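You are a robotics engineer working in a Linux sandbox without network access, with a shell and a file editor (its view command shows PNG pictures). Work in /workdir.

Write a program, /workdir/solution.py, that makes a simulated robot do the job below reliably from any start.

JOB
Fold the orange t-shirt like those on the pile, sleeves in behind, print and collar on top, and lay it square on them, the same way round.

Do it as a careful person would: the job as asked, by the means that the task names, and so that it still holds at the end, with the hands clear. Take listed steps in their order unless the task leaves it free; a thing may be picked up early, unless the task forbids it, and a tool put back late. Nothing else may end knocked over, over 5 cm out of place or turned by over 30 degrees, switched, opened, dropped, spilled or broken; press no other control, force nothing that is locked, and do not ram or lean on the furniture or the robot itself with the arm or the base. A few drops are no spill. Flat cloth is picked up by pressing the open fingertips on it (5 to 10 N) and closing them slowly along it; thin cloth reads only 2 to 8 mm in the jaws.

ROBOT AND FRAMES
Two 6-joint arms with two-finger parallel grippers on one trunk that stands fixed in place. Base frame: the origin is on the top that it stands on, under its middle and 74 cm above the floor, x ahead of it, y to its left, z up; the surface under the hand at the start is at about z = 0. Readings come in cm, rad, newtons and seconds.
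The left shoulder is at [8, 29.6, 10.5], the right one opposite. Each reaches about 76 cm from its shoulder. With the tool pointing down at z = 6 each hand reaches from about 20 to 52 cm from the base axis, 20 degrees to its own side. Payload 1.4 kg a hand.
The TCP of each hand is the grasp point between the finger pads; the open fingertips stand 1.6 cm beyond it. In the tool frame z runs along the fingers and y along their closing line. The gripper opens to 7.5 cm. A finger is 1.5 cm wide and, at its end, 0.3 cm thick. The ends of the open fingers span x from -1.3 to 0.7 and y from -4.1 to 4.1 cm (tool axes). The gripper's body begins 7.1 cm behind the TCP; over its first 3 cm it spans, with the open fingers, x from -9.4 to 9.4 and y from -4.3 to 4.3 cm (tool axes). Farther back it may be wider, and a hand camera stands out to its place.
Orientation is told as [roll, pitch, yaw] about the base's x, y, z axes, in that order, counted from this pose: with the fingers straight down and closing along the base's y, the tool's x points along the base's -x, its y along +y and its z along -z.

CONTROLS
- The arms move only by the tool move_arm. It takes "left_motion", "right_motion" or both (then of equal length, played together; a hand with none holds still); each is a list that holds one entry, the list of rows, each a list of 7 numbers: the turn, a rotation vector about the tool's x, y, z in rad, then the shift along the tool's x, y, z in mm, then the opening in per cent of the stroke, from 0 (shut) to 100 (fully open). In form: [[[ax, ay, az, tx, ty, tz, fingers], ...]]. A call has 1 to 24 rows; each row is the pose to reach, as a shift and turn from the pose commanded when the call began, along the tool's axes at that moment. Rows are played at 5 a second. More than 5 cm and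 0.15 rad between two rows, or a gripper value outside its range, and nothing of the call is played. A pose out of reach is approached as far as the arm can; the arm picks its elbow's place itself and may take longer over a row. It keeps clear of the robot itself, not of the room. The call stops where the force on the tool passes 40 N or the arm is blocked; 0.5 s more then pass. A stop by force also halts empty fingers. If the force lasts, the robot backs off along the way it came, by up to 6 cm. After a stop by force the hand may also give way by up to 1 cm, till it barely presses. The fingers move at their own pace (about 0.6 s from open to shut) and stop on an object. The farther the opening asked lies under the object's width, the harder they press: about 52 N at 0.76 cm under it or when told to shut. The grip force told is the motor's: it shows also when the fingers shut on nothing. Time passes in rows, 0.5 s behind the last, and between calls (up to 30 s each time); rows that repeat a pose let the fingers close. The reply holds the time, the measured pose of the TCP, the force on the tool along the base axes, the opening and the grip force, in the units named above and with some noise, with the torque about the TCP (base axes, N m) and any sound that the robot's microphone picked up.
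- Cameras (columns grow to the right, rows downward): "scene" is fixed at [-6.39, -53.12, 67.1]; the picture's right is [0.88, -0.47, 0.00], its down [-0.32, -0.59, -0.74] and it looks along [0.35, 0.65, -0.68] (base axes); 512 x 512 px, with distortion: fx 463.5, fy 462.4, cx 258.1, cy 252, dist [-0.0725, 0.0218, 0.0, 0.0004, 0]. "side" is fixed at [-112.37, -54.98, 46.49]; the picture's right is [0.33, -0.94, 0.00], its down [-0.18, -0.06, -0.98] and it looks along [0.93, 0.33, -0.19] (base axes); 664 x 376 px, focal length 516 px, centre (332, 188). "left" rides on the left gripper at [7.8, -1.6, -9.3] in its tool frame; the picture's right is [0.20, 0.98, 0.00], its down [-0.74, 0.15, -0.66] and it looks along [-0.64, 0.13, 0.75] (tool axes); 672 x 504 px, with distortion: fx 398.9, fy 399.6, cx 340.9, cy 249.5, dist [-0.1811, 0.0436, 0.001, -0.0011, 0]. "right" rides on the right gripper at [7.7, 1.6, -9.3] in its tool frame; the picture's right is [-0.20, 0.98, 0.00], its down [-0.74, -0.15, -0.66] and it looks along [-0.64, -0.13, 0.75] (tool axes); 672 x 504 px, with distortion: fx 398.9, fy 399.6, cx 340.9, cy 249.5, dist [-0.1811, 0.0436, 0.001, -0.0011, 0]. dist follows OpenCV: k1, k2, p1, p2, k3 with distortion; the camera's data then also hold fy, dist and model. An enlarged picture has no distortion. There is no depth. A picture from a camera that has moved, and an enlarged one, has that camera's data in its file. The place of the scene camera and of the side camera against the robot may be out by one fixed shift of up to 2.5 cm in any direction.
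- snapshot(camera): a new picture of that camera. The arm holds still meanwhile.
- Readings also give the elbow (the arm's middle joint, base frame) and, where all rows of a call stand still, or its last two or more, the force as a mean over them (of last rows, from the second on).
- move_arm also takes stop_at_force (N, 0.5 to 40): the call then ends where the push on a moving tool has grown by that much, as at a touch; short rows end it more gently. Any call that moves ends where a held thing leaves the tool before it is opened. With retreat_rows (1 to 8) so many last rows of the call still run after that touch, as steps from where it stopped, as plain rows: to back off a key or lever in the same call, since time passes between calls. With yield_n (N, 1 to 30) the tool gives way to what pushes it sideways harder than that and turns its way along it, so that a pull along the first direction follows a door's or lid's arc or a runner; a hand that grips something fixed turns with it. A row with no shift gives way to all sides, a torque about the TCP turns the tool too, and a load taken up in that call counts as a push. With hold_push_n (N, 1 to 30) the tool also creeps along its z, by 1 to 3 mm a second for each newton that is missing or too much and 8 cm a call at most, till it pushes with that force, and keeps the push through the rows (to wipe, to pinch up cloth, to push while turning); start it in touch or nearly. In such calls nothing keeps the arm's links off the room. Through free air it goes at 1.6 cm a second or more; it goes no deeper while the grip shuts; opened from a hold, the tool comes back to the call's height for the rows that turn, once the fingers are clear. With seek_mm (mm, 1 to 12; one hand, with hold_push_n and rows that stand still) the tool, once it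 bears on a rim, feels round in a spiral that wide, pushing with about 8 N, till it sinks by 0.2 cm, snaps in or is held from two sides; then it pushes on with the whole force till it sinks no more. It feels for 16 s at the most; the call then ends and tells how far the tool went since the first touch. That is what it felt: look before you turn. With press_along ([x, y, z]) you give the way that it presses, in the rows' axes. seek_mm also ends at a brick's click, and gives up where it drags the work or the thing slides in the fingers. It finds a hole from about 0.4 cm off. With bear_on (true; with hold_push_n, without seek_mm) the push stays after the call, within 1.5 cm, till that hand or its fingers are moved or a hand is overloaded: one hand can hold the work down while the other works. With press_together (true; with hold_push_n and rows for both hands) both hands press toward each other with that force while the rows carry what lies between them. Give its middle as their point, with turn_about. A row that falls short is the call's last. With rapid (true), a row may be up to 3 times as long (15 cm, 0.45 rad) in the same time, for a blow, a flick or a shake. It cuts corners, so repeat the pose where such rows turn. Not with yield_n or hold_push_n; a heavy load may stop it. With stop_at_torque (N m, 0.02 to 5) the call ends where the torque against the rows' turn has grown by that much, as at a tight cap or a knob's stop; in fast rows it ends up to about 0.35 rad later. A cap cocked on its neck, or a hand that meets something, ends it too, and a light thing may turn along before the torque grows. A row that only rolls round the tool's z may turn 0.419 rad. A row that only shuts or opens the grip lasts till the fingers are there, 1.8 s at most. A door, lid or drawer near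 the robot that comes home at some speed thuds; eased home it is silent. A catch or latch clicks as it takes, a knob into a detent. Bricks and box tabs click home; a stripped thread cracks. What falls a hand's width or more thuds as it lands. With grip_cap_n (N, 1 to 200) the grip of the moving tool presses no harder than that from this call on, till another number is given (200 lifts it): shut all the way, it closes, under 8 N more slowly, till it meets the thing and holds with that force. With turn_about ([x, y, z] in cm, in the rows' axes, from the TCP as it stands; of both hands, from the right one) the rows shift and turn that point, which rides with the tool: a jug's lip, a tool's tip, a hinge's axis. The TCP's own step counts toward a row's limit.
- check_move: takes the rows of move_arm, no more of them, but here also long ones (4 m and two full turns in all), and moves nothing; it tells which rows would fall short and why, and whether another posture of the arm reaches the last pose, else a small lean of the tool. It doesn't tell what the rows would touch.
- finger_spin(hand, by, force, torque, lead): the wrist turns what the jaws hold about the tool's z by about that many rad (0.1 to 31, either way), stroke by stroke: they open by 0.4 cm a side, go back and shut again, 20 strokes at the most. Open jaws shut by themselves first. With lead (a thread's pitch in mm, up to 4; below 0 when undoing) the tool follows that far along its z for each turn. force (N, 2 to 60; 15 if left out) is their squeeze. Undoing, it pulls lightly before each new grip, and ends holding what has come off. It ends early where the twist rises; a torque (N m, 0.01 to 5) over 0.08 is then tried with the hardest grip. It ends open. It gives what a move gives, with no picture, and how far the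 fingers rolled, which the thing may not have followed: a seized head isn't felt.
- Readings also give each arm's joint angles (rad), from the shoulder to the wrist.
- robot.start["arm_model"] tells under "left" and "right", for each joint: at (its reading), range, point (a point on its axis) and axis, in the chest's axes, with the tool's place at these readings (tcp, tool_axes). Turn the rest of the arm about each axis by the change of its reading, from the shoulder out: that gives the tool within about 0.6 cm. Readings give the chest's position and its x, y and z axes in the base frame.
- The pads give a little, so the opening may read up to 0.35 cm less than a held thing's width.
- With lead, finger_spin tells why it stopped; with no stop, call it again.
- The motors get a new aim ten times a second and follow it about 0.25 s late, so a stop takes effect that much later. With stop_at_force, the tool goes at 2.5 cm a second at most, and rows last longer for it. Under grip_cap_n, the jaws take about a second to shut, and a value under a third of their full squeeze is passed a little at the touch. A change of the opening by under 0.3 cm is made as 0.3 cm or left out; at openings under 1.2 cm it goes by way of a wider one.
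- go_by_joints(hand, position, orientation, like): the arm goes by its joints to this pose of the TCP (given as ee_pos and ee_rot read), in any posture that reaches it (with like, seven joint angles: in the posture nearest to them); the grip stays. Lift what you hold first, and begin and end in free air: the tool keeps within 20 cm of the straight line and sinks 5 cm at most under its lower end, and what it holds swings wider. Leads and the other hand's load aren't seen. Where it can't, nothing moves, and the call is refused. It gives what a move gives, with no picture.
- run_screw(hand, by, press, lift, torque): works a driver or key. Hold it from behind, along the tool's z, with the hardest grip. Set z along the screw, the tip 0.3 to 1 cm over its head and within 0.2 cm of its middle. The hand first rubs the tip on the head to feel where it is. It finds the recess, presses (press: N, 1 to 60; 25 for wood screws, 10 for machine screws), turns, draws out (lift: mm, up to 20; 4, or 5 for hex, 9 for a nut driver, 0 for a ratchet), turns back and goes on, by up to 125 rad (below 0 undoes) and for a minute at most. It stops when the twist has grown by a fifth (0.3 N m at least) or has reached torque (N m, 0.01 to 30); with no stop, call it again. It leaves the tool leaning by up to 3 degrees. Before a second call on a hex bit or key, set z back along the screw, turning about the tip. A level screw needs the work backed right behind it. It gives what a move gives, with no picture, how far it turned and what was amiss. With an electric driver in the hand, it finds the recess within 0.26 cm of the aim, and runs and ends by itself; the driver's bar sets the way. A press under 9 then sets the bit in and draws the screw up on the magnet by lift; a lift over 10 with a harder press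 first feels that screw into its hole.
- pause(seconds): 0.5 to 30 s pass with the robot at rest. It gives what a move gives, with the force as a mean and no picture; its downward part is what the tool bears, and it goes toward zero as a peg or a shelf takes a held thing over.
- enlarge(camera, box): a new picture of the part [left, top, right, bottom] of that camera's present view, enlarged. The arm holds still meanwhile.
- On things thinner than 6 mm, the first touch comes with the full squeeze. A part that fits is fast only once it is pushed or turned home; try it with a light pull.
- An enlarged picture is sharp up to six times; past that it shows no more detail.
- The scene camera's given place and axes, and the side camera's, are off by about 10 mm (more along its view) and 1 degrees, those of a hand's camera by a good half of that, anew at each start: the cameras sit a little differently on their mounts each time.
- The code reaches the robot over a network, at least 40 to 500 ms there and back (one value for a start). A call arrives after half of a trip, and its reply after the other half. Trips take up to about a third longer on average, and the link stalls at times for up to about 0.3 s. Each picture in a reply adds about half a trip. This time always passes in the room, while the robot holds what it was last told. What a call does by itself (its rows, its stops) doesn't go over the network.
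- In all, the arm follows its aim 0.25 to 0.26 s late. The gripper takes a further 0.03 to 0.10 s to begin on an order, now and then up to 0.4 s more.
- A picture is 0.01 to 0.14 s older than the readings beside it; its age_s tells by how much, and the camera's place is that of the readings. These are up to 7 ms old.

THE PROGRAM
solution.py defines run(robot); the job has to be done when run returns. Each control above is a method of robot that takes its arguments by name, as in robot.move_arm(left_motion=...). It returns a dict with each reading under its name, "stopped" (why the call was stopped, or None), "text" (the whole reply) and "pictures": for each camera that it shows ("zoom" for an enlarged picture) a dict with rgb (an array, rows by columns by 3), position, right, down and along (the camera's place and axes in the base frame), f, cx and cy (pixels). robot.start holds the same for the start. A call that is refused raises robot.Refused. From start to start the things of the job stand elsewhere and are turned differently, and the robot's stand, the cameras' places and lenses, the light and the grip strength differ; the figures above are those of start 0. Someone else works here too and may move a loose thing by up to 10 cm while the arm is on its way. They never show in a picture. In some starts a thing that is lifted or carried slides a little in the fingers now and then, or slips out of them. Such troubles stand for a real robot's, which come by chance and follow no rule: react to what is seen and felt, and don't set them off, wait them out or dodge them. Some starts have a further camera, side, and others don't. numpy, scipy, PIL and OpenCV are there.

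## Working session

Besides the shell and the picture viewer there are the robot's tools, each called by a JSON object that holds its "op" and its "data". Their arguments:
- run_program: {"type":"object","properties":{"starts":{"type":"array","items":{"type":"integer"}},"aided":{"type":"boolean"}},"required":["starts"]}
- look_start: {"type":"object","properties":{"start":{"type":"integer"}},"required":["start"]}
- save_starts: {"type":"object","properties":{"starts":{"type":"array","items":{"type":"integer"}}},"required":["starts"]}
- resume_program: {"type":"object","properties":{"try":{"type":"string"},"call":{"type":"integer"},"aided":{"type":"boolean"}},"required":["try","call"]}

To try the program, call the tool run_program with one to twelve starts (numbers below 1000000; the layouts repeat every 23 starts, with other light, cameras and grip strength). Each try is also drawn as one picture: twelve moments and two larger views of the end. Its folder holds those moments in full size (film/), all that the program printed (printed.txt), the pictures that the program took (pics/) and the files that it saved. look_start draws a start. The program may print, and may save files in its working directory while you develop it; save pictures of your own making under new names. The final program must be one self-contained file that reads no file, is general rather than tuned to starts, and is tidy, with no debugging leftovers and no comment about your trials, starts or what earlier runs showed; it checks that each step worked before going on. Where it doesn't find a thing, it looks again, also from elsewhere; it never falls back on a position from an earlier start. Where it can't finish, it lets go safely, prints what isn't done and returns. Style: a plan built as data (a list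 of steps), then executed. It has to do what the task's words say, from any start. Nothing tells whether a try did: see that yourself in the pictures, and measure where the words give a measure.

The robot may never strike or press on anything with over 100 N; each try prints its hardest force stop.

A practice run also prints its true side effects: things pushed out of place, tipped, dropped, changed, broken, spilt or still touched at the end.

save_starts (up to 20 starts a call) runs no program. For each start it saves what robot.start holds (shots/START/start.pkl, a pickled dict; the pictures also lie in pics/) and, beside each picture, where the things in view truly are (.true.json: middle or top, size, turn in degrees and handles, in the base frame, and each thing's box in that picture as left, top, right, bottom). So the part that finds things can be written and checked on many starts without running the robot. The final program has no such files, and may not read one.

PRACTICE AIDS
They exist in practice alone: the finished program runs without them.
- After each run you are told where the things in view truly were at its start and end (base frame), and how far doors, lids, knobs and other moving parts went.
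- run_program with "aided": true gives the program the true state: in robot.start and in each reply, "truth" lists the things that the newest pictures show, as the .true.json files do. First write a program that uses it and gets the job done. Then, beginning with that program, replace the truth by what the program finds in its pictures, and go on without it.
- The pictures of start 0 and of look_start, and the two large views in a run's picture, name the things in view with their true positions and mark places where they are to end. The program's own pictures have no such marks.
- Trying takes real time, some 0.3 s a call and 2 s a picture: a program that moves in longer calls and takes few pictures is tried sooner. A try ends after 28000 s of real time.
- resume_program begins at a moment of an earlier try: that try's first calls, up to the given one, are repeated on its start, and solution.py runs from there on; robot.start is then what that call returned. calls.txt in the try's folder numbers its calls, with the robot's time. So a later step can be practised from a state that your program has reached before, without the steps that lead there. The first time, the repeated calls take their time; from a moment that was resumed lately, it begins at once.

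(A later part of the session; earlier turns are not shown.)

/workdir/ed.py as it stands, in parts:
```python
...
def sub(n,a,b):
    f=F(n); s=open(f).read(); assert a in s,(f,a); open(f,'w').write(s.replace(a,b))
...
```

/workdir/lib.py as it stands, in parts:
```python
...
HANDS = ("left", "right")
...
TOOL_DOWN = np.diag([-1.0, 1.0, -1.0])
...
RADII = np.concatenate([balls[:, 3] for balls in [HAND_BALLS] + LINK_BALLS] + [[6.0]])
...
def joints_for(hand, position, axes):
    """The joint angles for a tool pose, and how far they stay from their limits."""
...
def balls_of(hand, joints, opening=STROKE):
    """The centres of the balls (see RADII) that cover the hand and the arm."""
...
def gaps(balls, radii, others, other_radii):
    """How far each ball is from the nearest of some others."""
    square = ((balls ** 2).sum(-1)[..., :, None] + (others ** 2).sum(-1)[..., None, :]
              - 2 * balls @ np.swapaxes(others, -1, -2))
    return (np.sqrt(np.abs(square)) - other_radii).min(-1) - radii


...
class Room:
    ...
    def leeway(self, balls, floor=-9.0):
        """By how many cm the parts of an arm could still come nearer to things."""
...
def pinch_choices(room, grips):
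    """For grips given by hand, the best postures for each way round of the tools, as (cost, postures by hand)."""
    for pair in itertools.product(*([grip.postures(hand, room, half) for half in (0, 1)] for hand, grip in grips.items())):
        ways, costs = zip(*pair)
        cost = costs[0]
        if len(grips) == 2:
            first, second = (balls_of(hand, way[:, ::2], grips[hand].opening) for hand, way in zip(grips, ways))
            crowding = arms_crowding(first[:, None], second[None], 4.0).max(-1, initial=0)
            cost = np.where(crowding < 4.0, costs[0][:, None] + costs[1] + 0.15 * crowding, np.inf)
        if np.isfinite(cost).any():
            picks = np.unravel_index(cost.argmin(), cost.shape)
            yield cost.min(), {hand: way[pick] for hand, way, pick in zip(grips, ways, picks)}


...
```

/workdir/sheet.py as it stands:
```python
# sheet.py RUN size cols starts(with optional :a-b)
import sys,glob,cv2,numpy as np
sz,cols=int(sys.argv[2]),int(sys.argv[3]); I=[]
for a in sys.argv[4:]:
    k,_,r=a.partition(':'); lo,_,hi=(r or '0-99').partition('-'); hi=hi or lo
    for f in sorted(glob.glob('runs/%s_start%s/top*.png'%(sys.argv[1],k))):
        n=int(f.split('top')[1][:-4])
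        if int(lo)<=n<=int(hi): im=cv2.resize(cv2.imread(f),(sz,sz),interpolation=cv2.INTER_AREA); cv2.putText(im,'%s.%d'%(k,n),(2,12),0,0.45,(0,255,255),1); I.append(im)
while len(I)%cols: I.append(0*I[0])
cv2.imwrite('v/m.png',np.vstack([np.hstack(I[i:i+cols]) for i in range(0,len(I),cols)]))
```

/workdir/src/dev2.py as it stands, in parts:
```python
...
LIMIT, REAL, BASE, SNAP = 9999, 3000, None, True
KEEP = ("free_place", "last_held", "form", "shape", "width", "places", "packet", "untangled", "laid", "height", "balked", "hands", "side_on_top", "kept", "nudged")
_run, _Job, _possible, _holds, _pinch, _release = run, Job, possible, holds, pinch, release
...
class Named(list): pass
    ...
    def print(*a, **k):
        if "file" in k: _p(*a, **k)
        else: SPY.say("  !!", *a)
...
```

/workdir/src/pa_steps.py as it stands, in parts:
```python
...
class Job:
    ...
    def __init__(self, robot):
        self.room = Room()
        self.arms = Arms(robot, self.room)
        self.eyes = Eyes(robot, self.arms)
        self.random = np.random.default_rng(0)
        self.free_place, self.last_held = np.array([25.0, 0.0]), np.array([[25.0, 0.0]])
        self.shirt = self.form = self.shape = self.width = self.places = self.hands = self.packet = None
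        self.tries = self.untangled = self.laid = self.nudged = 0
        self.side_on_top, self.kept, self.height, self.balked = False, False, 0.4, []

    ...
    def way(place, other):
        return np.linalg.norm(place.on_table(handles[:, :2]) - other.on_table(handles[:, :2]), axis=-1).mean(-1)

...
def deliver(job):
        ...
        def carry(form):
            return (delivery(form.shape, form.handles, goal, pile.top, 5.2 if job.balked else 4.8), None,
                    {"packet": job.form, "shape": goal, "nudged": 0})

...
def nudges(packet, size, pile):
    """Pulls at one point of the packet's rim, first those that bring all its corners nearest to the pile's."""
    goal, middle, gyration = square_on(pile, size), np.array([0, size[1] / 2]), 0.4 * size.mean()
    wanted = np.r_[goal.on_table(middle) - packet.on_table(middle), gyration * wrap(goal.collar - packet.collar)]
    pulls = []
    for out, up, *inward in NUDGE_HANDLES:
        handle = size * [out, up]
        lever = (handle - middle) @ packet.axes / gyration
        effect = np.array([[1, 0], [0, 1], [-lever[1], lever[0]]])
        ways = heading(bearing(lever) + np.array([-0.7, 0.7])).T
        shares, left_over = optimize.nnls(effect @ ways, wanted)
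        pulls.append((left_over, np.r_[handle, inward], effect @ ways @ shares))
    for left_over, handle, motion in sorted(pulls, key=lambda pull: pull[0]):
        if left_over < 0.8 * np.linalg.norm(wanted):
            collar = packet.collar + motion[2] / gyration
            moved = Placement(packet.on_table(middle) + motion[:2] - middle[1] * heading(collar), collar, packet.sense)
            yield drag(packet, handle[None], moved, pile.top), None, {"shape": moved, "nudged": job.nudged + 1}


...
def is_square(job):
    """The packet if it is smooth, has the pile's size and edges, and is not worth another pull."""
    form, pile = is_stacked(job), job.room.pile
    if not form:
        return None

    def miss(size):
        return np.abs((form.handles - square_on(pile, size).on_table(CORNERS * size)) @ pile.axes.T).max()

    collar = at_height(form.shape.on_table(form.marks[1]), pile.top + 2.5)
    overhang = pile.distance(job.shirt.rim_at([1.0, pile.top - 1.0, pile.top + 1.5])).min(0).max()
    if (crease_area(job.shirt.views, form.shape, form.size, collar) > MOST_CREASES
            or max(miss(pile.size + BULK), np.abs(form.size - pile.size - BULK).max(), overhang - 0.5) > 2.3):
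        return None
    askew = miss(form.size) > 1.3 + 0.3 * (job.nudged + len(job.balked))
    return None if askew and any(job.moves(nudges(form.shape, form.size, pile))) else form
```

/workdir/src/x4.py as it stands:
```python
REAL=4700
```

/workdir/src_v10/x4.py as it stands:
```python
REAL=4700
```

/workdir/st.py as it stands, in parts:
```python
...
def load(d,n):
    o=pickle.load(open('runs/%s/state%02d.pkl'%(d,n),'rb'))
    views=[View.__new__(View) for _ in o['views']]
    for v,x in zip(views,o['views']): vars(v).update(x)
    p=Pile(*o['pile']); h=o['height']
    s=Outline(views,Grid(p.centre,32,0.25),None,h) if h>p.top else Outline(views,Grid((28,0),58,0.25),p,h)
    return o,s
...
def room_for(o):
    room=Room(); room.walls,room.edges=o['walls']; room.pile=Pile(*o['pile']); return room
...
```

```bash
cd /workdir; export OMP_NUM_THREADS=1; cat > e58.py <<'EOF'
from ed import *
sub('pa',', "nudged": job.nudged + 1}','}'); sub('pa','"nudged": 0','"tries": 0'); sub('pa',' = self.nudged','')
sub('pa','1.3 + 0.3 * (job.nudged + len(job.balked))','1.3 + 0.4 * job.tries'); sub('dev2',', "nudged"','')
EOF
python e58.py; ./build.sh src/dev2.py src/x4.py; (timeout 400 python dry2.py 6 1 > /tmp/a.txt 2>&1 &) ; grep -B6 -A2 "out of reach\." runs/043_start482/brief.txt | cut -c1-330; echo; grep -B5 -A1 "broken off: stopped" runs/043_start477/brief.txt | cut -c1-420; grep SURVEY runs/043_start477/brief.txt runs/043_start482/brief.txt | cut -c1-200; cat src/p2_motion.py
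```

```text
LOOK 26 @500 t=791 real=3287 cpu=106 area 886 print 0 views 2
   packet [18.9 47.1] fill 0.99 beyond 1.4
   ok is_strip [58.  -9.1] 169 [18.9 47.1]
  > half_fold/fold [58.  -9.1] 169 1 47.149236921605116 cost 2.3 after 1 R[11.9 -8.7] L[14.4  7.7]
   turn/miss/lean -87/30/28 87/8/20
#508 work move real=3311 t=805.1 L1(15.5,5.9,1.6) e(0.2,-0.6,-0.4) F(-3.2,-0.4,-2.6) w0.43 R1(13.4,-7.1,0.9) e(0.2,0.7,-1.1) F(-3.9,-1.0,1.6) w0.26  right hand out of reach, approached as far as the arm can: row 1 (row 1: the arm would meet the other arm; short by 2.5 cm and 0.052 rad)
  !! A move had to be broken off: a pose was out of reach.
LOOK 27 @515 t=814 real=3336 cpu=110 area 875 print 0 views 2
   packet [18.7 46.8] fill 1.00 beyond 1.8
   ok is_strip [58.  -9.1] 169 [18.7 46.8]
  > half_fold/fold [58.  -9.1] 168 1 46.83135581093332 cost 2.1 after 1 R[13.2 -7. ] L[15.9  7.2]
   turn/miss/lean -24/-14/32 87/8/16
#523 work move real=3365 t=827.5 L2(16.5,6.5,0.6) e(-0.2,0.5,-1.4) F(-2.9,2.1,3.0) w0.43 R2(14.3,-5.9,0.9) e(-0.4,0.9,-1.1) F(-3.2,-1.4,8.4) w0.41  right hand out of reach, approached as far as the arm can: row 1 (row 1: the arm would meet the other arm; short by 3.1 cm and 0.122 rad)
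  !! A move had to be broken off: a pose was out of reach.
LOOK 28 @534 t=840 real=3395 cpu=115 area 885 print 0 views 4
   packet [19.2 46.4] fill 1.00 beyond 1.4

LOOK 0 @75 t=118 real=165 cpu=18 area 384 print 0 views 2
   pile [ 50.9 -38.8] -34.5 [20.5 22.1] 4.0 true ([52.3, -37.1], -30.0) ([51.6, -36.5], -33.0)
SURVEY [(42, 49.0), (132, 23.0), (-136, 23.0), (-47, 97.5)] left 12 [ 19.8 -23.6] 41 1 right 7 [17.2 13.2] -74 1
  > lay_out/string_out [ 28.8 -32.6] 0 1 cost 2.7 after 0 R[ 17.8 -29.6]
#81 work move real=190 t=127.7 R4(17.7,-29.5,0.6) e(-1.0,0.8,1.7) F(2.1,0.2,1.7) w4.48 stopped in row 4 (right hand): the force on the tool passed its limit at 40 N (the readings are from after the stop); the commanded pose is now the measured one
  !! A move had to be broken off: stopped in row 4 (right hand): the force on the tool passed its limit at 40 N (the readings are from after the stop); the commanded pose is now the measured one.
LOOK 1 @86 t=136 real=221 cpu=20 area 333 print 0 views 2
--
LOOK 2 @100 t=165 real=391 cpu=23 area 593 print 0 views 2
  > lay_out/string_out [27.5 22.9] -174 1 cost 0.6 after 0 L[29.6 12.8]
   widths 0.27
#110 work move real=513 t=186.3 L11(48.3,-4.4,10.4) e(20.6,-26.0,8.8) F(-3.3,2.2,-3.7) w0.27 stopped in row 8 (left hand): the arm was blocked; the commanded pose is now the measured one
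#111 work go_b real=529 t=188.3 stopped (left hand): the force on the tool passed its limit at 40 N (the readings are from after the stop); the commanded pose is now the measured one
  !! A move had to be broken off: stopped in row 8 (left hand): the arm was blocked; the commanded pose is now the measured one.
LOOK 3 @115 t=196 real=565 cpu=25 area 493 print 0 views 2
runs/043_start477/brief.txt:SURVEY [(42, 49.0), (132, 23.0), (-136, 23.0), (-47, 97.5)] left 12 [ 19.8 -23.6] 41 1 right 7 [17.2 13.2] -74 1
runs/043_start482/brief.txt:SURVEY [(45, 47.0), (137, 23.5), (-134, 24.0), (-43, 97.0)] left 16 [ 62.8 -16. ] 136 1 right 13 [20.  23.1] -44 -1


# ---------------------------------------------------------------- moving

class Failure(Exception):
    """A step did not work."""


class NoWay(Failure):
    """The arms cannot get somewhere, and have not moved."""


class Slip(Failure):
    """Cloth has slid out from between the fingers."""


class Room:
    """What the arms have to keep clear of: the table, the wall and the pile."""

    def __init__(self):
        self.walls = []
        self.edges = []
        self.pile = None

    def wall_distance(self, points):
        distance = np.full(np.shape(points)[:-1], 99.0)
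        for normal, offset in self.walls:
            distance = np.minimum(distance, offset - points[..., :2] @ normal)
        return distance

    def clearance(self, points):
        """How far points on the table are from the wall, the edges and what stands on it."""
        distances = [self.wall_distance(points), np.linalg.norm(points, axis=-1) - 5.5]
        distances += [offset + 2.0 - points @ normal for normal, offset in self.edges]
        distances += [np.linalg.norm(points - base, axis=-1) - 5.0 for base in ARM_BASE.values()]
        if self.pile:
            distances.append(self.pile.distance(points) - 1.0)
        return np.minimum.reduce(distances)

    def overlap(self, points):
        """The cost of cloth that lies on these points, for reaching near or into things."""
        excess = np.maximum(3.0 - self.clearance(points), 0) ** 2
        return 0.5 * excess.max(-1) + excess.mean(-1)

    def strain(self, hand, points, heights=0.0):
        """The cost of points that lie outside a hand's easy reach; at no height, for a pinch."""
        out = points - ARM_BASE[hand]
        reach = np.linalg.norm(out, axis=-1)
        near, far = (np.interp(heights, [0, 1, 28, 50, 62], limits) for limits in ([18, 14, 20, 24, 26], [50, 70, 72, 66, 56]))
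        share = np.clip(-out @ ARM_BASE[hand] / (reach ** 2 + 1), 0, 1)
        excesses = [near - reach, reach - far, 8 - self.wall_distance(points),
                    11 - np.linalg.norm(ARM_BASE[hand] + share[..., None] * out, axis=-1),
                    22 - np.linalg.norm(points - ARM_BASE[OTHER[hand]], axis=-1), 4 - points[..., 0] - 0.5 * np.abs(points[..., 1]),
                    6 - self.pile.distance(points) - 3 * np.array(heights)]
        excesses += [3 - offset + points @ normal - 3 * np.array(heights) for normal, offset in self.edges]
        return sum(soft_excess(excess, 1.5) ** 2 for excess in excesses) / 3

    def awkwardness(self, left, right, heights=0.0):
        """The strain on both hands, and how near the arms come to crossing, summed along two tracks."""
        apart = np.maximum(cross(unit(right - ARM_BASE["right"]), left - right),
                           cross(unit(left - ARM_BASE["left"]), left - right))
        return (self.strain("left", left, heights) + self.strain("right", right, heights)
                + soft_excess(11 - apart, 1.5) ** 2 / 3).sum(-1)

    def leeway(self, balls, floor=-9.0):
        """By how many cm the parts of an arm could still come nearer to things."""
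        hand, fingers = slice(0, len(HAND_BALLS)), 4
        heights, beside = balls[..., 2] - RADII, self.pile.distance(balls[..., :2]) if self.pile else 99.0
        top = self.pile.top if self.pile else 0.0
        off_pile = np.maximum(beside - RADII - 1.5, heights - top + 1.5)
        heights = heights - top * np.clip(1.5 - beside / RADII, 0, 1)
        outward = unit(balls[..., -2, :2] - balls[..., -1, :2])
        other_shoulder = balls[..., -1:, :] * [1, -1, 1] + np.outer([5.0, 13.0], UP)
        return np.concatenate([
            (self.wall_distance(balls) - RADII)[..., :-2] - 2.5,
            gaps(balls[..., :-3, :], RADII[:-3], STAND_BALLS[:, :3], STAND_BALLS[:, 3]) - STAND_MARGINS,
            gaps(balls[..., :-6, :], RADII[:-6], other_shoulder, 7.5) - 2.5,
            gaps(balls[..., hand, :], RADII[hand], balls[..., -5:, :], RADII[-5:]) - 2.0,
            heights[..., fingers:-1] - 1.5, (heights[..., hand].min(-1) - floor)[..., None], off_pile[..., :fingers],
            ((balls[..., WRIST_BALL, :2] - balls[..., -1, :2]) * outward).sum(-1, keepdims=True) - 7.0], -1)

    def crowding(self, balls, floor=-9.0, margin=0.0):
        """By how many cm an arm comes nearer to things than it should."""
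        return np.maximum(margin - self.leeway(balls, floor).min(-1), 0)


def arms_crowding(balls, others, margin=0.0):
    return np.maximum(2.0 + margin - gap(balls, RADII, others, RADII), 0)


def passable(crowding, limit):
    """Whether a way is nowhere more crowded than a limit, or than its ends are."""
    return crowding.max() <= max(limit, crowding[0] + 0.3, min(crowding[-1], limit + 0.8) + 0.3)


TRAVEL_HEIGHT, TRAVEL_SPEED = 11.0, 28.0
TRAVEL_WEIGHTS = np.array([1.5, 1.2, 1.0, 0.8, 0.8, 0.7])
TRIM_GAIN = np.array([1.0, 1.1, 0.85, 0.6, 1.1, 1.0])
DRAWN_IN = np.array([-0.7, 1.9, 1.2, 0.0])
PARKINGS = np.array([[yaw, *bends, 0.0, 0.0] for yaw in np.arange(-2.2, 2.3, 0.2)
                     for bends in ((-0.3, 1.6, 1.3), (-0.7, 1.9, 1.3), (-0.3, 1.2, 1.4))])


class Arms:
    """Plans the arms' ways in joint angles and plays them as rows."""

    def __init__(self, robot, room):
        self.robot, self.room = robot, room
        self.reading = robot.start
        self.random = np.random.default_rng(0)
        self.command, self.joints, self.lead, self.bias = {}, {}, {}, {}
        self.misread = dict.fromkeys(HANDS, np.zeros(6))
        self.opening = {hand: self.width(hand) if self.reading[hand + "_finger_force"] < 5 else 0.0
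                        for hand in HANDS}
        for hand in HANDS:
            self.take_over(hand, self.read_joints(hand))

    def width(self, hand):
        return self.reading[hand + "_width"]

    def read_pose(self, hand):
        turn = Rotation.from_euler("xyz", self.reading[hand + "_ee_rot"]).as_matrix()
        return np.array(self.reading[hand + "_ee_pos"]), turn @ TOOL_DOWN

    def read_joints(self, hand):
        return joints_for(hand, *self.read_pose(hand))[0]

    def measured_joints(self, hand):
        return self.read_joints(hand) + self.misread[hand]

    def measured(self, hand):
        return tip_of(hand, self.measured_joints(hand))

    def pose(self, hand):
        return tip_of(hand, self.joints[hand])

    def balls(self, hand):
        return balls_of(hand, self.joints[hand], self.opening[hand])

    def take_over(self, hand, joints):
        """Go on from joint angles, as they are read, that the robot holds as its command."""
        self.command[hand] = pose_of(hand, joints)
        self.joints[hand] = joints + self.misread[hand]
        self.lead[hand], self.bias[hand] = np.zeros(6), np.zeros(6)

    def play(self, ways, speed=20.0, openings=None, rest=0, rows=1, **options):
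        """Go through lists of joint angles together, at one speed (cm/s) or at one for each leg."""
        openings = openings or {}
        legs = max([len(way) for way in ways.values()] + [1])
        ways = {hand: np.array([self.joints[hand]] + list(ways.get(hand, [self.joints[hand]] * legs)))
                for hand in HANDS if hand in ways or hand in openings}
        fine = np.linspace(0, legs, 12 * legs + 1)

        def between(way, places):
            return np.stack([np.interp(places, np.arange(legs + 1), angles) for angles in way.T], -1)

        effort, speed = np.full(len(fine) - 1, 1e-6), np.repeat(np.broadcast_to(speed, legs), 12)
        for hand, way in ways.items():
            positions, axes = pose_of(hand, between(way, fine))
            effort = np.maximum.reduce([effort,
                                        np.linalg.norm(np.diff(positions, axis=0), axis=1) * 5 / speed,
                                        angle_between(axes[1:], axes[:-1]) / np.clip(speed / 110, 0.1, 0.3)])
        clock = np.concatenate([[0], np.cumsum(effort)])
        count = max(int(np.ceil(clock[-1])), rows)
        places = np.interp(np.linspace(0, clock[-1], count + 1)[1:], clock, fine)
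        places = np.concatenate([places, [legs] * rest])
        shares = np.minimum(np.arange(1, count + rest + 1) / count, 1)
        self.send({hand: between(way, places) for hand, way in ways.items()},
                  {hand: self.opening[hand] + shares * (openings.get(hand, self.opening[hand])
                                                        - self.opening[hand]) for hand in ways}, **options)

    def send(self, joint_rows, opening_rows, **options):
        """Play rows of joint angles, each aimed ahead by what the joints' friction holds back."""
        for first in range(0, len(next(iter(joint_rows.values()))), 24):
            motions, rapid = {}, False
            for hand in joint_rows:
                origin, frame = self.command[hand]
                rows = []
                for joints, opening in zip(joint_rows[hand][first:first + 24],
                                           opening_rows[hand][first:first + 24]):
                    self.lead[hand] = np.clip(self.lead[hand] + 1.5 * (joints - self.joints[hand]),
                                              -JOINT_FRICTION, JOINT_FRICTION)
                    aim = np.clip(joints + self.lead[hand] + self.bias[hand] + JOINT_DROOP - self.misread[hand],
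                                  JOINT_LOW[hand] + 0.02, JOINT_HIGH[hand] - 0.02)
                    position, axes = pose_of(hand, aim)
                    rapid |= bool(np.linalg.norm(position - self.command[hand][0]) > 4.8
                                  or angle_between(axes, self.command[hand][1]) > 0.145)
                    self.joints[hand], self.opening[hand] = joints, float(opening)
                    self.command[hand] = position, axes
                    rows.append([*Rotation.from_matrix(frame.T @ axes).as_rotvec().tolist(),
                                 *(10 * frame.T @ (position - origin)).tolist(),
                                 float(np.clip(100 * opening / STROKE, 0, 100))])
                motions[hand + "_motion"] = [rows]
            self.reading = self.robot.move_arm(**motions, **options, **({"rapid": True} if rapid else {}))
            if self.reading["stopped"] or "out of reach" in self.reading["text"]:
                reason = self.reading["stopped"] or "a pose was out of reach"
                for hand in joint_rows:
                    self.settle(hand)
                raise Slip(reason) if "left the tool" in reason else Failure(reason)

    def settle(self, hand):
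        """After a call that ended early, command the pose that the hand is in, with the elbow bent upward."""
        joints, like = self.read_joints(hand), np.array(self.reading[hand + "_joint angles"])
        self.take_over(hand, joints)
        if like[3] < 0.45:
            like[[1, 3, 4]] = joints[1:4] = joints[1:4] + (0.8 - joints[2]) * np.array([-0.5, 1.0, -0.5])
        with contextlib.suppress(self.robot.Refused):
            self.reading = self.robot.go_by_joints(hand=hand, position=pose_of(hand, joints)[0].tolist(),
                                                   orientation=list(self.reading[hand + "_ee_rot"]), like=like.tolist())
            self.take_over(hand, self.read_joints(hand) if self.reading["stopped"] else joints)

    def trim(self, hands, tolerance=0.3):
        """Take out what the soft joints have stayed short of their aim."""
        hands = [hand for hand in hands
                 if np.linalg.norm(self.measured(hand)[0] - self.pose(hand)[0]) > tolerance]
        for hand in hands:
            error = np.clip(self.joints[hand] - self.measured_joints(hand), -0.08, 0.08)
            self.bias[hand] = self.bias[hand] + TRIM_GAIN * error
            self.lead[hand] = np.where(error * np.sign(self.lead[hand]) < -0.006,
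                                       -0.4 * self.lead[hand], self.lead[hand])
        if hands:
            self.play({hand: [self.joints[hand]] for hand in hands})

    def curves(self, hand, start, goal, opening, spread):
        """Smooth ways to joint angles that keep clear of the room, as (cost, way, balls), the best first."""
        share = np.linspace(0, 1, 33)[:, None]
        guides = np.tile(start + np.array([[1 / 3], [2 / 3]]) * (goal - start), (150, 1, 1))
        guides[1::3, :, 1:5] += self.random.uniform(0.3, 1.5, (50, 1, 1)) * (DRAWN_IN - guides[1::3, :, 1:5])
        noise = self.random.normal(size=(150, 1, 6)) + 0.6 * self.random.normal(size=(150, 2, 6))
        guides += noise * np.linspace(0, spread, 150)[:, None, None]
        ways = ((1 - share) ** 3 * start + share ** 3 * goal
                + 3 * share * (1 - share) * ((1 - share) * guides[:, :1] + share * guides[:, 1:]))
        ways = np.clip(ways, np.minimum.reduce([JOINT_LOW[hand] + 0.1, start, goal]),
                       np.maximum.reduce([JOINT_HIGH[hand] - 0.1, start, goal]))
        balls = balls_of(hand, ways, np.linspace(self.opening[hand], opening, len(share)))
        tips = balls[..., :2, :].mean(-2)
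        low = np.minimum.reduce([end[2] - 2.0 + 0.7 * np.linalg.norm((tips - end)[..., :2], axis=-1)
                                 for end in tips[0, [0, -1]]])
        crowding = self.room.crowding(balls, np.minimum(TRAVEL_HEIGHT, low) - 2.0, 2.0)
        cost = np.linalg.norm(np.diff(ways, axis=1) * TRAVEL_WEIGHTS, axis=-1).sum(-1) + 0.3 * crowding.sum(-1)
        return [(cost[i], ways[i], balls[i]) for i in np.argsort(cost) if passable(crowding[i], 2.3)]

    def ways_between(self, starts, goals, openings):
        """Ways to joint angles for one or both arms at once that clear the room and each other, if there are any."""
        for spread in (0.7, 1.2, 1.8):
            choices = [self.curves(hand, starts[hand], goals[hand], openings[hand], spread)[:150 if len(goals) == 1 else 12]
                       if hand in goals else [(0.0, None, balls_of(hand, starts[hand], min(self.opening[hand], openings[hand])))]
                       for hand in HANDS]
            pairs = [(left, right, arms_crowding(left[2], right[2], 2.0)) for left, right in itertools.product(*choices)]
            pairs = [pair for pair in pairs if passable(pair[2], 2.0)]
            if pairs:
                pair = min(pairs, key=lambda pair: pair[0][0] + pair[1][0] + 0.3 * pair[2].sum())
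                return {hand: way[1][1:] for hand, way in zip(HANDS, pair) if hand in goals}
        return None

    def parking(self, hand, balls, radii):
        """A drawn-back posture that keeps away from balls that stand for the other arm's work."""
        balls, radii = balls.reshape(-1, 3), np.broadcast_to(radii, balls.shape[:-1]).ravel()
        postures = np.concatenate([PARKINGS, [self.joints[hand]]])
        turned_in = np.c_[np.full(len(postures), -0.6 * SIDE[hand]), postures[:, 1:]]
        swept = balls_of(hand, np.linspace(postures, turned_in, 9))
        crowding = self.room.crowding(swept, 10.0, 2.0).max(0)
        cost = (3.0 * crowding + 99.0 * (crowding > 2.0) + 9.0 * (SIDE[hand] * postures[:, 0] < -1.5)
                + np.linalg.norm(np.maximum(11.0 - gaps(swept[0], RADII, balls, radii)[:, :-2], 0), axis=1)
                + np.linalg.norm((postures - self.joints[hand]) * TRAVEL_WEIGHTS, axis=1))
        return postures[cost.argmin()]

    def detours(self, goals):
        """Series of stages that lead to the goals: at once, one arm after the other, or by way of parking."""
        yield [goals]
        parked = {hand: {hand: self.parking(hand, balls_of(other, np.linspace(self.joints[other], goals[other], 5)), RADII)}
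                  for hand, other in OTHER.items()}
        for count in range(3):
            for first, second in OTHER.items():
                for waiting in itertools.permutations((second, first)[:count]):
                    yield [parked[hand] for hand in waiting] + [{first: goals[first]}, {second: goals[second]}]

    def travel(self, goals, openings):
        """Move both arms to joint angles through free air."""
        openings = {**self.opening, **openings}
        for stages in self.detours(goals):
            starts, legs = dict(self.joints), []
            for stage in stages:
                legs.append(all(legs) and self.ways_between(starts, stage, openings))
                starts.update(stage)
            if all(legs):
                for leg in legs:
                    self.play(leg, TRAVEL_SPEED, {hand: openings[hand] for hand in leg})
                return
        raise NoWay("there is no clear way for the arms")
```

```bash
cd /workdir; export OMP_NUM_THREADS=1; cut -c1-900 /tmp/a.txt | tail -3; cat src/p1_body.py | sed -n 15,178p; grep -E "^#(79|80|81|82|108|109|110|111|112) " runs/043_start477/dev.txt | cut -c1-200; ls runs/043_start477 | grep -v "pkl\|top"; tail -5 runs/043_start477/printed.txt | cut -c1-400
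```

```text
HANDS = ("left", "right")
OTHER = {"left": "right", "right": "left"}
SIDE = {"left": 1.0, "right": -1.0}
ARM_BASE = {hand: np.array([6.0, 30.0 * SIDE[hand]]) for hand in HANDS}
SHOULDER_OUT, SHOULDER_UP = 2.0, 10.5
UPPER_ARM, FOREARM, WRIST_LINK, FOREARM_BEND = 26.4, 25.22, 7.39, 0.2398
WRIST_IN_TOOL = np.array([-4.4, 0.0, -16.63])
JOINT_LOW = {"left": np.array([-3.019, -1.536, 0.5, -1.536, -1.45, -2.059]),
             "right": np.array([-2.583, -1.536, 0.5, -1.536, -1.45, -2.059])}
JOINT_HIGH = {"left": np.array([2.583, 2.059, 3.054, 1.536, 1.45, 2.059]),
              "right": np.array([3.019, 2.059, 3.054, 1.536, 1.45, 2.059])}
JOINT_STIFFNESS = np.array([80.0, 80.0, 80.0, 10.0, 10.0, 10.0])
JOINT_FRICTION = np.array([0.006, 0.008, 0.015, 0.014, 0.019, 0.022])
JOINT_DROOP = np.array([0.0, 0.006, -0.002, -0.003, 0.0, 0.0])
STROKE, FINGER_BEYOND = 7.5, 1.6
TOOL_DOWN = np.diag([-1.0, 1.0, -1.0])
UP = np.array([0.0, 0.0, 1.0])

# Balls that cover the hand: centre in the tool's axes, radius, share of the opening added to y.
HAND_BALLS = np.array([
    [-0.3, 0.3, 0.6, 1.0, 0.5], [-0.3, -0.3, 0.6, 1.0, -0.5],
    [-1.5, 1.0, -2.5, 1.8, 0.5], [-1.5, -1.0, -2.5, 1.8, -0.5],
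    [-3.2, 1.3, -6.0, 2.6, 0.5], [-3.2, -1.3, -6.0, 2.6, -0.5],
    [-4.4, 0.0, -9.5, 4.8, 0.0], [-4.4, 0.0, -13.0, 3.5, 0.0], [-4.4, 0.0, -16.6, 3.8, 0.0],
    [-8.0, 1.4, -7.0, 2.1, 0.5], [-8.0, -1.4, -7.0, 2.1, -0.5],
    [8.8, 0.0, -10.6, 3.4, 0.0], [3.0, 0.0, -11.3, 2.0, 0.0]])
WRIST_BALL = 8
# Balls that cover the wrist link, the forearm and the upper arm: centre in the link's axes, radius.
LINK_BALLS = [np.array([[-6.3, 0.0, 7.1, 4.1]]),
              np.array([[0.0, 0.0, 25.2, 5.1], [-1.5, 0.0, 19.6, 4.0], [-3.0, 0.0, 13.0, 4.1],
                        [-4.0, 3.5, 3.9, 5.1], [-4.0, -3.5, 3.9, 5.1]]),
              np.array([[0.5, 0.0, 25.7, 5.8], [0.0, 0.0, 18.5, 4.7], [0.0, 0.0, 9.0, 4.4], [0.0, 0.0, 0.0, 5.6]])]
RADII = np.concatenate([balls[:, 3] for balls in [HAND_BALLS] + LINK_BALLS] + [[6.0]])
TRUNK_BALLS = np.array([[0, 0, 2, 5.6], [0, 0, 7, 4.8]]
                       + [[-0.37 * (z - 8), 0, z, 2.8] for z in range(12, 60, 4)]
                       + [[-19, 0, 62, 4.0], [-15, 0, 70, 8.0]], float)
STAND_BALLS = np.concatenate([TRUNK_BALLS, [[6, y, 1, 4.2] for y in (-39, -21, 21, 39)]])
STAND_MARGINS = np.array([2.0] * 15 + [0.7] * 2 + [2.0] * 4)
# The way for both hands past the mast, and the posture in which the left arm reaches round it.
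PASSAGE = np.array([[3.0, 7.0], [-19.0, 19.0]])
ROUND_MAST_JOINTS = np.array([-1.68, 0.35, 1.05, 1.35, -0.95, -1.55])


def unit(v):
    return v / np.linalg.norm(v, axis=-1, keepdims=True)


def heading(angle):
    return np.stack([np.cos(angle), np.sin(angle)], -1)


def bearing(v):
    return np.arctan2(v[..., 1], v[..., 0])


def wrap(angle):
    return (angle + np.pi) % (2 * np.pi) - np.pi


def cross(first, second):
    return first[..., 0] * second[..., 1] - first[..., 1] * second[..., 0]


def soft_excess(value, width):
    return width * np.logaddexp(0, value / width)


def at_height(xy, z):
    xy = np.asarray(xy, float)[..., :2]
    return np.concatenate([xy, np.broadcast_to(z, xy.shape[:-1])[..., None]], -1)


def spin(axis, angle):
    """Rotation matrices about the x, y or z axis (0, 1, 2) for any array of angles."""
    angle = np.asarray(angle, float)
    i, j = (axis + 1) % 3, (axis + 2) % 3
    matrix = np.zeros(angle.shape + (3, 3))
    matrix[..., axis, axis] = 1.0
    matrix[..., i, i] = matrix[..., j, j] = np.cos(angle)
    matrix[..., j, i] = np.sin(angle)
    matrix[..., i, j] = -np.sin(angle)
    return matrix


def angle_between(first, second):
    return np.arccos(np.clip(((first * second).sum((-1, -2)) - 1) / 2, -1, 1))


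def joints_for(hand, position, axes):
    """The joint angles for a tool pose, and how far they stay from their limits."""
    wrist = np.asarray(position, float) + axes @ WRIST_IN_TOOL
    out = wrist[..., :2] - ARM_BASE[hand]
    yaw = bearing(out)
    local = spin(2, -yaw) @ axes
    pitch = np.arctan2(local[..., 0, 2], local[..., 2, 2]) % (2 * np.pi)
    swing = np.arcsin(np.clip(local[..., 1, 2], -1, 1))
    across = local[..., 0, :] * np.cos(pitch)[..., None] - local[..., 2, :] * np.sin(pitch)[..., None]
    roll = np.arctan2(-across[..., 1], across[..., 0])
    ahead = np.linalg.norm(out, axis=-1) - SHOULDER_OUT - WRIST_LINK * np.sin(pitch)
    above = wrist[..., 2] - SHOULDER_UP - WRIST_LINK * np.cos(pitch)
    stretch = (ahead ** 2 + above ** 2 - UPPER_ARM ** 2 - FOREARM ** 2) / (2 * UPPER_ARM * FOREARM)
    bend = np.arccos(np.clip(stretch, -1, 1))
    shoulder = np.arctan2(ahead, above) - np.arctan2(FOREARM * np.sin(bend),
                                                     UPPER_ARM + FOREARM * np.cos(bend))
    elbow = bend + FOREARM_BEND
    joints = np.stack([yaw, shoulder, elbow, pitch - shoulder - elbow, swing, roll], -1)
    slack = np.minimum(joints - JOINT_LOW[hand], JOINT_HIGH[hand] - joints).min(-1)
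    return joints, np.minimum(slack, 0.96 - stretch)


def arm_points(hand, joints):
    """The shoulder, the elbow and both wrist joints."""
    outward = at_height(heading(joints[..., 0]), 0.0)

    def along(pitch):
        return outward * np.sin(pitch)[..., None] + UP * np.cos(pitch)[..., None]

    pitches = np.cumsum(joints[..., 1:4], -1)
    shoulder = at_height(ARM_BASE[hand], SHOULDER_UP) + SHOULDER_OUT * outward
    elbow = shoulder + UPPER_ARM * along(pitches[..., 0])
    knuckle = elbow + FOREARM * along(pitches[..., 1] - FOREARM_BEND)
    return shoulder, elbow, knuckle, knuckle + WRIST_LINK * along(pitches[..., 2])


def pose_of(hand, joints):
    """The tool's position and axes for joint angles."""
    axes = (spin(2, joints[..., 0]) @ spin(1, joints[..., 1:4].sum(-1))
            @ spin(0, -joints[..., 4]) @ spin(2, joints[..., 5]))
    return arm_points(hand, joints)[3] - axes @ WRIST_IN_TOOL, axes


def tip_of(hand, joints):
    """The place between the fingertips, and the tool's axes."""
    position, axes = pose_of(hand, joints)
    return position + FINGER_BEYOND * axes[..., 2], axes


def balls_of(hand, joints, opening=STROKE):
    """The centres of the balls (see RADII) that cover the hand and the arm."""
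    position, axes = pose_of(hand, joints)
    local = HAND_BALLS[:, :3] + np.multiply.outer(opening, np.outer(HAND_BALLS[:, 4], [0, 1, 0]))
    balls = [position[..., None, :] + local @ np.swapaxes(axes, -1, -2)]
    roots, yaw = arm_points(hand, joints), spin(2, joints[..., 0])
    for link, local in zip((2, 1, 0), LINK_BALLS):
        axes = yaw @ spin(1, joints[..., 1:link + 2].sum(-1))
        balls.append(roots[link][..., None, :] + local[:, :3] @ np.swapaxes(axes, -1, -2))
    return np.concatenate(balls + [0 * position[..., None, :] + at_height(ARM_BASE[hand], 3.0)], -2)


def gaps(balls, radii, others, other_radii):
    """How far each ball is from the nearest of some others."""
    square = ((balls ** 2).sum(-1)[..., :, None] + (others ** 2).sum(-1)[..., None, :]
              - 2 * balls @ np.swapaxes(others, -1, -2))
    return (np.sqrt(np.abs(square)) - other_radii).min(-1) - radii


def gap(balls, radii, others, other_radii):
    return gaps(balls, radii, others, other_radii).min(-1)


def push_offset(hand, joints, force):
    """How far the soft joints have to be commanded past their place to push with a force (N)."""
    steps = pose_of(hand, joints + 1e-4 * np.eye(6))[0] - pose_of(hand, joints)[0]
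    return steps @ force / 1e-4 / 100 / JOINT_STIFFNESS
#79 work move real=173 t=124.8 R2(17.4,-29.5,3.9) e(-0.3,0.0,-0.1) F(0.1,0.2,1.9) w4.48
#80 work move real=179 t=126.0 R1(17.9,-29.6,3.8) e(0.1,-0.1,-0.2) F(-4.5,2.0,-0.1) w4.48
#81 work move real=190 t=127.7 R4(17.7,-29.5,0.6) e(-1.0,0.8,1.7) F(2.1,0.2,1.7) w4.48 stopped in row 4 (right hand): the force on the tool passed its limit at 40 N (the readings are from after the st
#82 work go_b real=196 t=128.7
#108 work move real=435 t=178.0 L1(30.2,10.9,1.5) e(0.4,-0.3,-0.5) F(1.0,1.3,-3.6) w0.27
#109 work move real=491 t=183.8 L24(35.6,-13.0,30.3) e(5.2,-7.2,2.7) F(7.3,-7.9,14.5) w0.27
#110 work move real=513 t=186.3 L11(48.3,-4.4,10.4) e(20.6,-26.0,8.8) F(-3.3,2.2,-3.7) w0.27 stopped in row 8 (left hand): the arm was blocked; the commanded pose is now the measured one
#111 work go_b real=529 t=188.3 stopped (left hand): the force on the tool passed its limit at 40 N (the readings are from after the stop); the commanded pose is now the measured one
#112 work move real=542 t=189.8 L1(42.8,-2.3,-1.7) e(-3.1,1.5,-2.6) F(11.6,-6.7,1.1) w2.43
brief.txt
calls.txt
dev.txt
film
film.png
pics
printed.txt
solution.py
```

```bash
cd /workdir; export OMP_NUM_THREADS=1; cat u33.py | head -30; cat > w15.py <<'EOF'
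from st import *
import sys
def log(d):
    f=open('runs/%s/log.pkl'%d,'rb'); L=[]
    try:
        while 1: L.append(pickle.load(f))
    except EOFError: return L
d=sys.argv[1]; L=log(d); o=pickle.load(open('runs/%s/state00.pkl'%d,'rb')); room=room_for(o); mis=o['arms']['misread']
np.set_printoptions(precision=2)
for i in map(int,sys.argv[2:]):
    name,k,r,tag=L[i]; B={}
    for h in HANDS:
        j=joints_for(h,np.array(r[h+'_ee_pos']),Rotation.from_euler('xyz',r[h+'_ee_rot']).as_matrix()@TOOL_DOWN)[0]+mis[h]; B[h]=b=balls_of(h,j,r[h+'_width']); l=room.leeway(b)
        print(i,name[:4],h[0],r[h+'_ee_pos'],j,np.array(r[h+'_joint angles']),'lee %.1f@%d'%(l.min(),l.argmin()),r[h+'_force'],r[h+'_width'])
    g=gaps(B['left'],RADII,B['right'],RADII); print('   gap %.1f ball %d/%d'%(g.min(),g.argmin(),gaps(B['right'],RADII,B['left'],RADII).argmin()))
EOF
python w15.py 043_start477 80 81 109 110 111 112 113; python w15.py 043_start482 506 507 508 522 523; cat mont.py | head -20; rm -f v/m.png; python sheet.py 043 380 4 477:0-3
```

```text
from st import *
import sys
def calls(d):
    f='cache/calls_%s.pkl'%d
    if not os.path.exists(f):
        C=[]; h=open('runs/%s/log.pkl'%d,'rb')
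        while 1:
            try: n,k,r,t=pickle.load(h)
            except EOFError: break
            r.pop('pictures',None); C.append((n,k,r,t))
        pickle.dump(C,open(f,'wb'))
    return pickle.load(open(f,'rb'))
def track(C,i,hand):
    o,F=C[i-1][2]['state']['command'][hand] if 0 else (None,None)
    rows=np.array(C[i][1][hand+'_motion'][0]); p,A=C[i][2]['state']['command'][hand]
    F=A@Rotation.from_rotvec(rows[-1,:3]).as_matrix().T; o=p-F@rows[-1,3:6]/10
    AX=F@Rotation.from_rotvec(rows[:,:3]).as_matrix(); return o+rows[:,3:6]@F.T/10+1.6*AX[:,:,2],AX
if __name__=='__main__':
  R=[]
  for run in sys.argv[1:]:
   for r in states(run):
    if not r['by'] or 'by_side' not in r['by']['name'] or ' 44.5 cost' not in r['by']['line'] or r['by']['broke']: continue
    s=outline(r)
    if s.area<1100: continue
    score, side = fit_pattern(s, 0.25 * FREE_WEIGHTS + SLEEVELESS_WEIGHTS)[0]
    if score<.72: continue
    g=re.search(r'\[([^\]]*)\] (-?\d+) (-?1)',r['by']['line']); goal=Placement(np.array(list(map(float,g.group(1).split()))),np.radians(float(g.group(2))),int(g.group(3)))
    L=open('runs/%s/dev.txt'%r['d']).read().split('LOOK %d @'%(r['n']-1))[1].split('   span')[0].split('widths')[1].split('\n')
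    W=L[0]; C=calls(r['d']); ids=[int(l.split()[0][1:]) for l in L[1:] if l.startswith('#')]
    hand={'L':'left','R':'right'}[list(r['by']['grips'])[1]]
80 move l [20.72, 33.6, 22.65] [ 0.19 -0.69  1.9   1.3   0.02 -0.01] [-0.24 -0.7   0.    1.9   1.36  1.58  0.03] lee 1.1@9 [0.0, 2.4, 4.6] 7.49
80 move r [19.46, -30.48, 4.3] [-0.42  0.12  2.24  1.29  0.21  0.34] [-0.37  0.12  0.    2.24  1.24  1.4   0.38] lee -1.2@72 [-4.5, 2.0, -0.1] 4.48
   gap 47.9 ball 18/19
81 move l [20.72, 33.58, 22.63] [ 0.2  -0.69  1.9   1.31  0.02 -0.01] [-0.24 -0.7   0.    1.9   1.36  1.57  0.03] lee 1.1@9 [0.0, 1.1, -0.3] 7.49
81 move r [19.24, -30.36, 1.11] [-0.42  0.21  2.31  1.16  0.21  0.34] [-0.37  0.21  0.    2.3   1.11  1.4   0.38] lee -1.0@72 [2.1, 0.2, 1.7] 4.48
   gap 48.0 ball 23/23
109 move l [35.91, -10.0, 30.64] [-0.89  0.63  0.39  1.32 -0.04 -0.98] [0.84 0.78 0.   0.08 1.53 1.52 1.  ] lee 3.4@92 [7.3, -7.9, 14.5] 0.27
109 move r [24.58, -47.88, 37.25] [-0.8  -0.29  1.2   1.4   0.    0.01] [-0.75 -0.29  0.    1.19  1.35  1.6   0.05] lee 3.4@92 [1.9, -0.6, 4.9] 7.49
   gap 16.0 ball 11/17
110 move l [48.36, -1.21, 11.69] [-0.52  1.1   0.25  1.39 -0.38 -0.56] [0.47 1.1  0.   0.26 1.45 1.18 0.58] lee 0.1@13 [-3.3, 2.2, -3.7] 0.27
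110 move r [24.62, -47.84, 37.22] [-0.8  -0.29  1.2   1.4   0.01  0.01] [-0.75 -0.29  0.    1.2   1.35  1.6   0.05] lee 3.4@92 [0.0, -1.3, -0.8] 7.49
   gap 35.9 ball 18/17
111 go_b l [46.24, -0.83, 2.64] [-0.53  1.24  0.35  1.4  -0.37 -0.56] [0.48 1.24 0.   0.34 1.47 1.18 0.58] lee 0.2@13 [-26.7, 14.8, -7.0] 0.27
111 go_b r [24.65, -47.81, 37.25] [-0.8  -0.29  1.2   1.4   0.01  0.01] [-0.75 -0.29  0.    1.2   1.35  1.6   0.06] lee 3.4@92 [0.7, -1.4, 0.0] 7.49
   gap 35.5 ball 11/22
112 move l [43.4, 0.37, 0.25] [-0.54  1.24  0.47  1.44 -0.39 -0.56] [0.48 1.23 0.   0.48 1.5  1.17 0.58] lee -0.2@74 [11.6, -6.7, 1.1] 2.43
112 move r [24.65, -47.81, 37.25] [-0.8  -0.29  1.2   1.4   0.01  0.01] [-0.75 -0.29  0.    1.2   1.35  1.6   0.06] lee 3.4@92 [0.0, 0.2, -0.1] 7.49
   gap 35.1 ball 11/22
113 move l [45.7, 0.69, 11.87] [-0.54  0.9   0.6   1.33 -0.26 -0.6 ] [0.49 0.9  0.   0.6  1.39 1.29 0.62] lee 1.9@13 [13.3, -4.7, 4.6] 2.43
113 move r [24.65, -47.81, 37.25] [-0.8  -0.29  1.2   1.4   0.01  0.01] [-0.75 -0.29  0.    1.2   1.35  1.6   0.06] lee 3.4@92 [0.0, 0.1, 0.1] 7.49
   gap 34.2 ball 18/17
506 move l [15.71, 6.34, 2.23] [-1.13 -0.09  2.32  0.83 -0.34  1.36] [ 1.14 -0.1   0.    2.32  0.76  1.26 -1.36] lee 3.4@32 [-0.2, 2.8, 12.0] 3.89
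506 move r [13.27, -8.1, 2.42] [ 1.13 -0.31  2.51  0.64  0.41 -0.96] [ 1.13 -0.31  0.    2.51  0.6   1.21 -0.89] lee 2.3@81 [-0.9, 0.2, 16.7] 3.96
   gap 2.1 ball 9/10
507 move l [16.78, 4.92, 2.3] [-1.11 -0.04  2.27  0.81 -0.35  1.37] [ 1.13 -0.05  0.    2.28  0.73  1.25 -1.37] lee 3.4@92 [-5.0, 4.3, 8.9] 0.46
507 move r [14.59, -6.95, 2.45] [ 1.09 -0.25  2.47  0.62  0.42 -0.98] [ 1.1  -0.25  0.    2.47  0.57  1.2  -0.92] lee 2.2@81 [-5.3, -3.9, 10.9] 0.26
   gap 0.5 ball 13/13
508 move l [16.83, 4.83, 3.33] [-1.11 -0.04  2.23  0.87 -0.35  1.37] [ 1.12 -0.05  0.    2.23  0.79  1.25 -1.38] lee 3.4@92 [-3.2, -0.4, -2.6] 0.43
508 move r [14.64, -7.01, 2.57] [ 1.09 -0.25  2.47  0.63  0.43 -1.  ] [ 1.09 -0.25  0.    2.46  0.58  1.19 -0.93] lee 2.3@81 [-3.9, -1.0, 1.6] 0.26
   gap 0.2 ball 13/13
522 move l [17.72, 5.32, 2.24] [-1.13  0.01  2.21  0.87 -0.27  1.37] [ 1.14  0.01  0.    2.22  0.8   1.34 -1.37] lee 3.4@92 [-6.6, 3.8, 9.2] 0.43
522 move r [15.22, -6.05, 2.65] [ 1.08 -0.34  2.58  0.4   0.36 -0.57] [ 1.08 -0.34  0.    2.58  0.35  1.25 -0.51] lee 0.9@81 [-5.4, -3.8, 8.3] 0.41
   gap 1.2 ball 13/13
523 move l [17.8, 5.25, 2.34] [-1.13  0.01  2.21  0.87 -0.26  1.37] [ 1.14  0.01  0.    2.21  0.8   1.34 -1.37] lee 3.4@92 [-2.9, 2.1, 3.0] 0.43
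523 move r [15.25, -6.02, 2.67] [ 1.07 -0.33  2.58  0.4   0.36 -0.58] [ 1.08 -0.34  0.    2.57  0.35  1.25 -0.51] lee 1.0@81 [-3.2, -1.4, 8.4] 0.41
   gap 1.0 ball 13/13
import cv2,numpy as np,sys
def mont(ims,cols,scale=1.0,labels=None):
    ims=[cv2.resize(i,None,fx=scale,fy=scale,interpolation=cv2.INTER_AREA) for i in ims]
    h=max(i.shape[0] for i in ims);w=max(i.shape[1] for i in ims)
    rows=(len(ims)+cols-1)//cols
    M=np.zeros((rows*h,cols*w,3),np.uint8)
    for k,i in enumerate(ims):
        if i.ndim==2:i=cv2.cvtColor(i,cv2.COLOR_GRAY2BGR)
        r,c=divmod(k,cols);M[r*h:r*h+i.shape[0],c*w:c*w+i.shape[1]]=i
        if labels: cv2.putText(M,str(labels[k]),(c*w+3,r*h+14),0,0.45,(0,255,255),1,cv2.LINE_AA)
    return M
if __name__=='__main__':
    out,cols,scale=sys.argv[1],int(sys.argv[2]),float(sys.argv[3])
    f=sys.argv[4:]
    cv2.imwrite(out,mont([cv2.imread(x) for x in f],cols,scale,['/'.join(x.split('/')[-3:]).replace('/pics','').replace('.png','') for x in f]))
```

View /workdir/v/m.png

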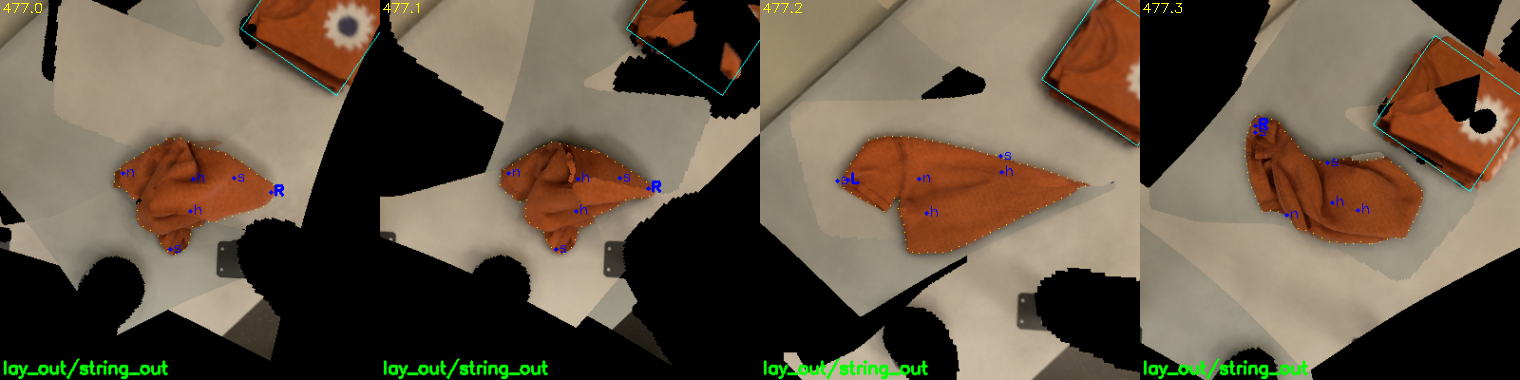

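```bash
cd /workdir; export OMP_NUM_THREADS=1; cut -c1-1800 /tmp/a.txt | tail -3 | sed -E 's/packet \[[^]]*\] fill [0-9.]+ beyond [0-9.]+//g' ; cat > e59.py <<'EOF'
from ed import *
sub('p7','first, second = (balls_of(hand, way[:, ::2], grips','first, second = (balls_of(hand, way[:, ::3], grips')
sub('p2','balls[..., -5:, :], RADII[-5:]) - 2.0,','balls[..., -5:, :], RADII[-5:]) - HAND_MARGINS,')
sub('p1','WRIST_BALL = 8\n','WRIST_BALL, HAND_MARGINS = 8, np.array([2.0] * 11 + [3.2, 2.0])\n')
EOF
grep -q HAND_MARGINS src/p1_body.py || python e59.py; ./build.sh src/dev2.py src/x4.py; (timeout 300 python dry4.py 2 1 3 5 9 22 > /tmp/a.txt 2>&1 & timeout 300 python dry4.py 2 11 12 18 14 2 > /tmp/b.txt 2>&1; wait); cat /tmp/a.txt /tmp/b.txt
```

```text
L6 string_out:4 string_out:0 stretch:0 lay_by_side:0 lay_by_side:0 lay_by_side:0 side_fold:1 turn/miss/lean -24/-1/0 71/6/20  drag:5 turn/miss/lean -101/-2/4 -101/4/0  half_fold:1 turn/miss/lean -87/-14/28 87/22/28  [0.2 7.5] [-0.3 21.5] crease 0.0 delivery:1 turn/miss/lean 51/13/37 51/-2/17 stack 0.2 [-0.1  0.1  0.1 -0.1] [20.4 22.7] 0 seen corners [ 2.1 -8.3] [-17.3  -2. ] [-10.3  19.6] [ 9.1 13.3] marks [-5.4  2. ] [-0.8 15.2] drag:0 turn/miss/lean 23/2/6 stack 0.2 [-0.1  0.   0.2 -0. ] [20.3 22.6] 0 seen corners [ 10.8 -10.3] [ -9.4 -12.6] [-12.    9.9] [ 8.2 12.2] marks [-0.2 -4.1] [-1.6  9.9] NO MOVE after 4 NO MOVE after 16 !! Stopped, as no move is left to try. Not done: spread the shirt on its face and fold one side in; fold its other side in; fold its collar over onto its hem; lay it on the pile; set it square on the pile. 65
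L1 F0.2/2 slide0.1(8,-35) H2.6/27 slide1.1(13,-47) slide1.2(3,-2) D2.6/11 short 3.4 cpu24
L3 F0.5/16 slide2.1(13,120) H3.2/29 slide1.3(3,16) D3.2/10 short 0.0 cpu18
L5 F0.7/21 slide0.5(10,-93) H3.1/24 D1.5/3 short 0.0 cpu12
L9 F0.2/3 slide0.9(24,-67) H1.8/18 slide1.3(7,-14) D2.4/4 short 10.6 cpu14
L22 F0.8/25 slide1.4(12,-104) slide1.1(6,-45) H3.0/19 slide1.3(3,16) D2.4/10 short 0.0 cpu21
L11 F0.8/12 slide1.5(14,138) H2.3/14 slide1.2(4,16) D1.9/12 short 0.0 cpu13
L12 F0.3/2 slide1.7(28,-48) H2.1/20 slide1.7(6,-40) slide1.3(3,-3) slide0.2(1,-7) D2.7/5 short 3.9 cpu55
L18 F0.4/4 slide0.5(11,-74) slide0.5(18,-48) H2.9/16 slide1.1(3,10) D3.1/25 short 4.4 cpu14
L14 F0.3/10 slide0.8(31,-93) H1.8/7 slide1.3(5,-1) D2.2/6 short 0.0 cpu21
L2 F0.3/5 slide0.2(11,22) H1.6/7 D2.6/9 short 1.3 cpu9
```

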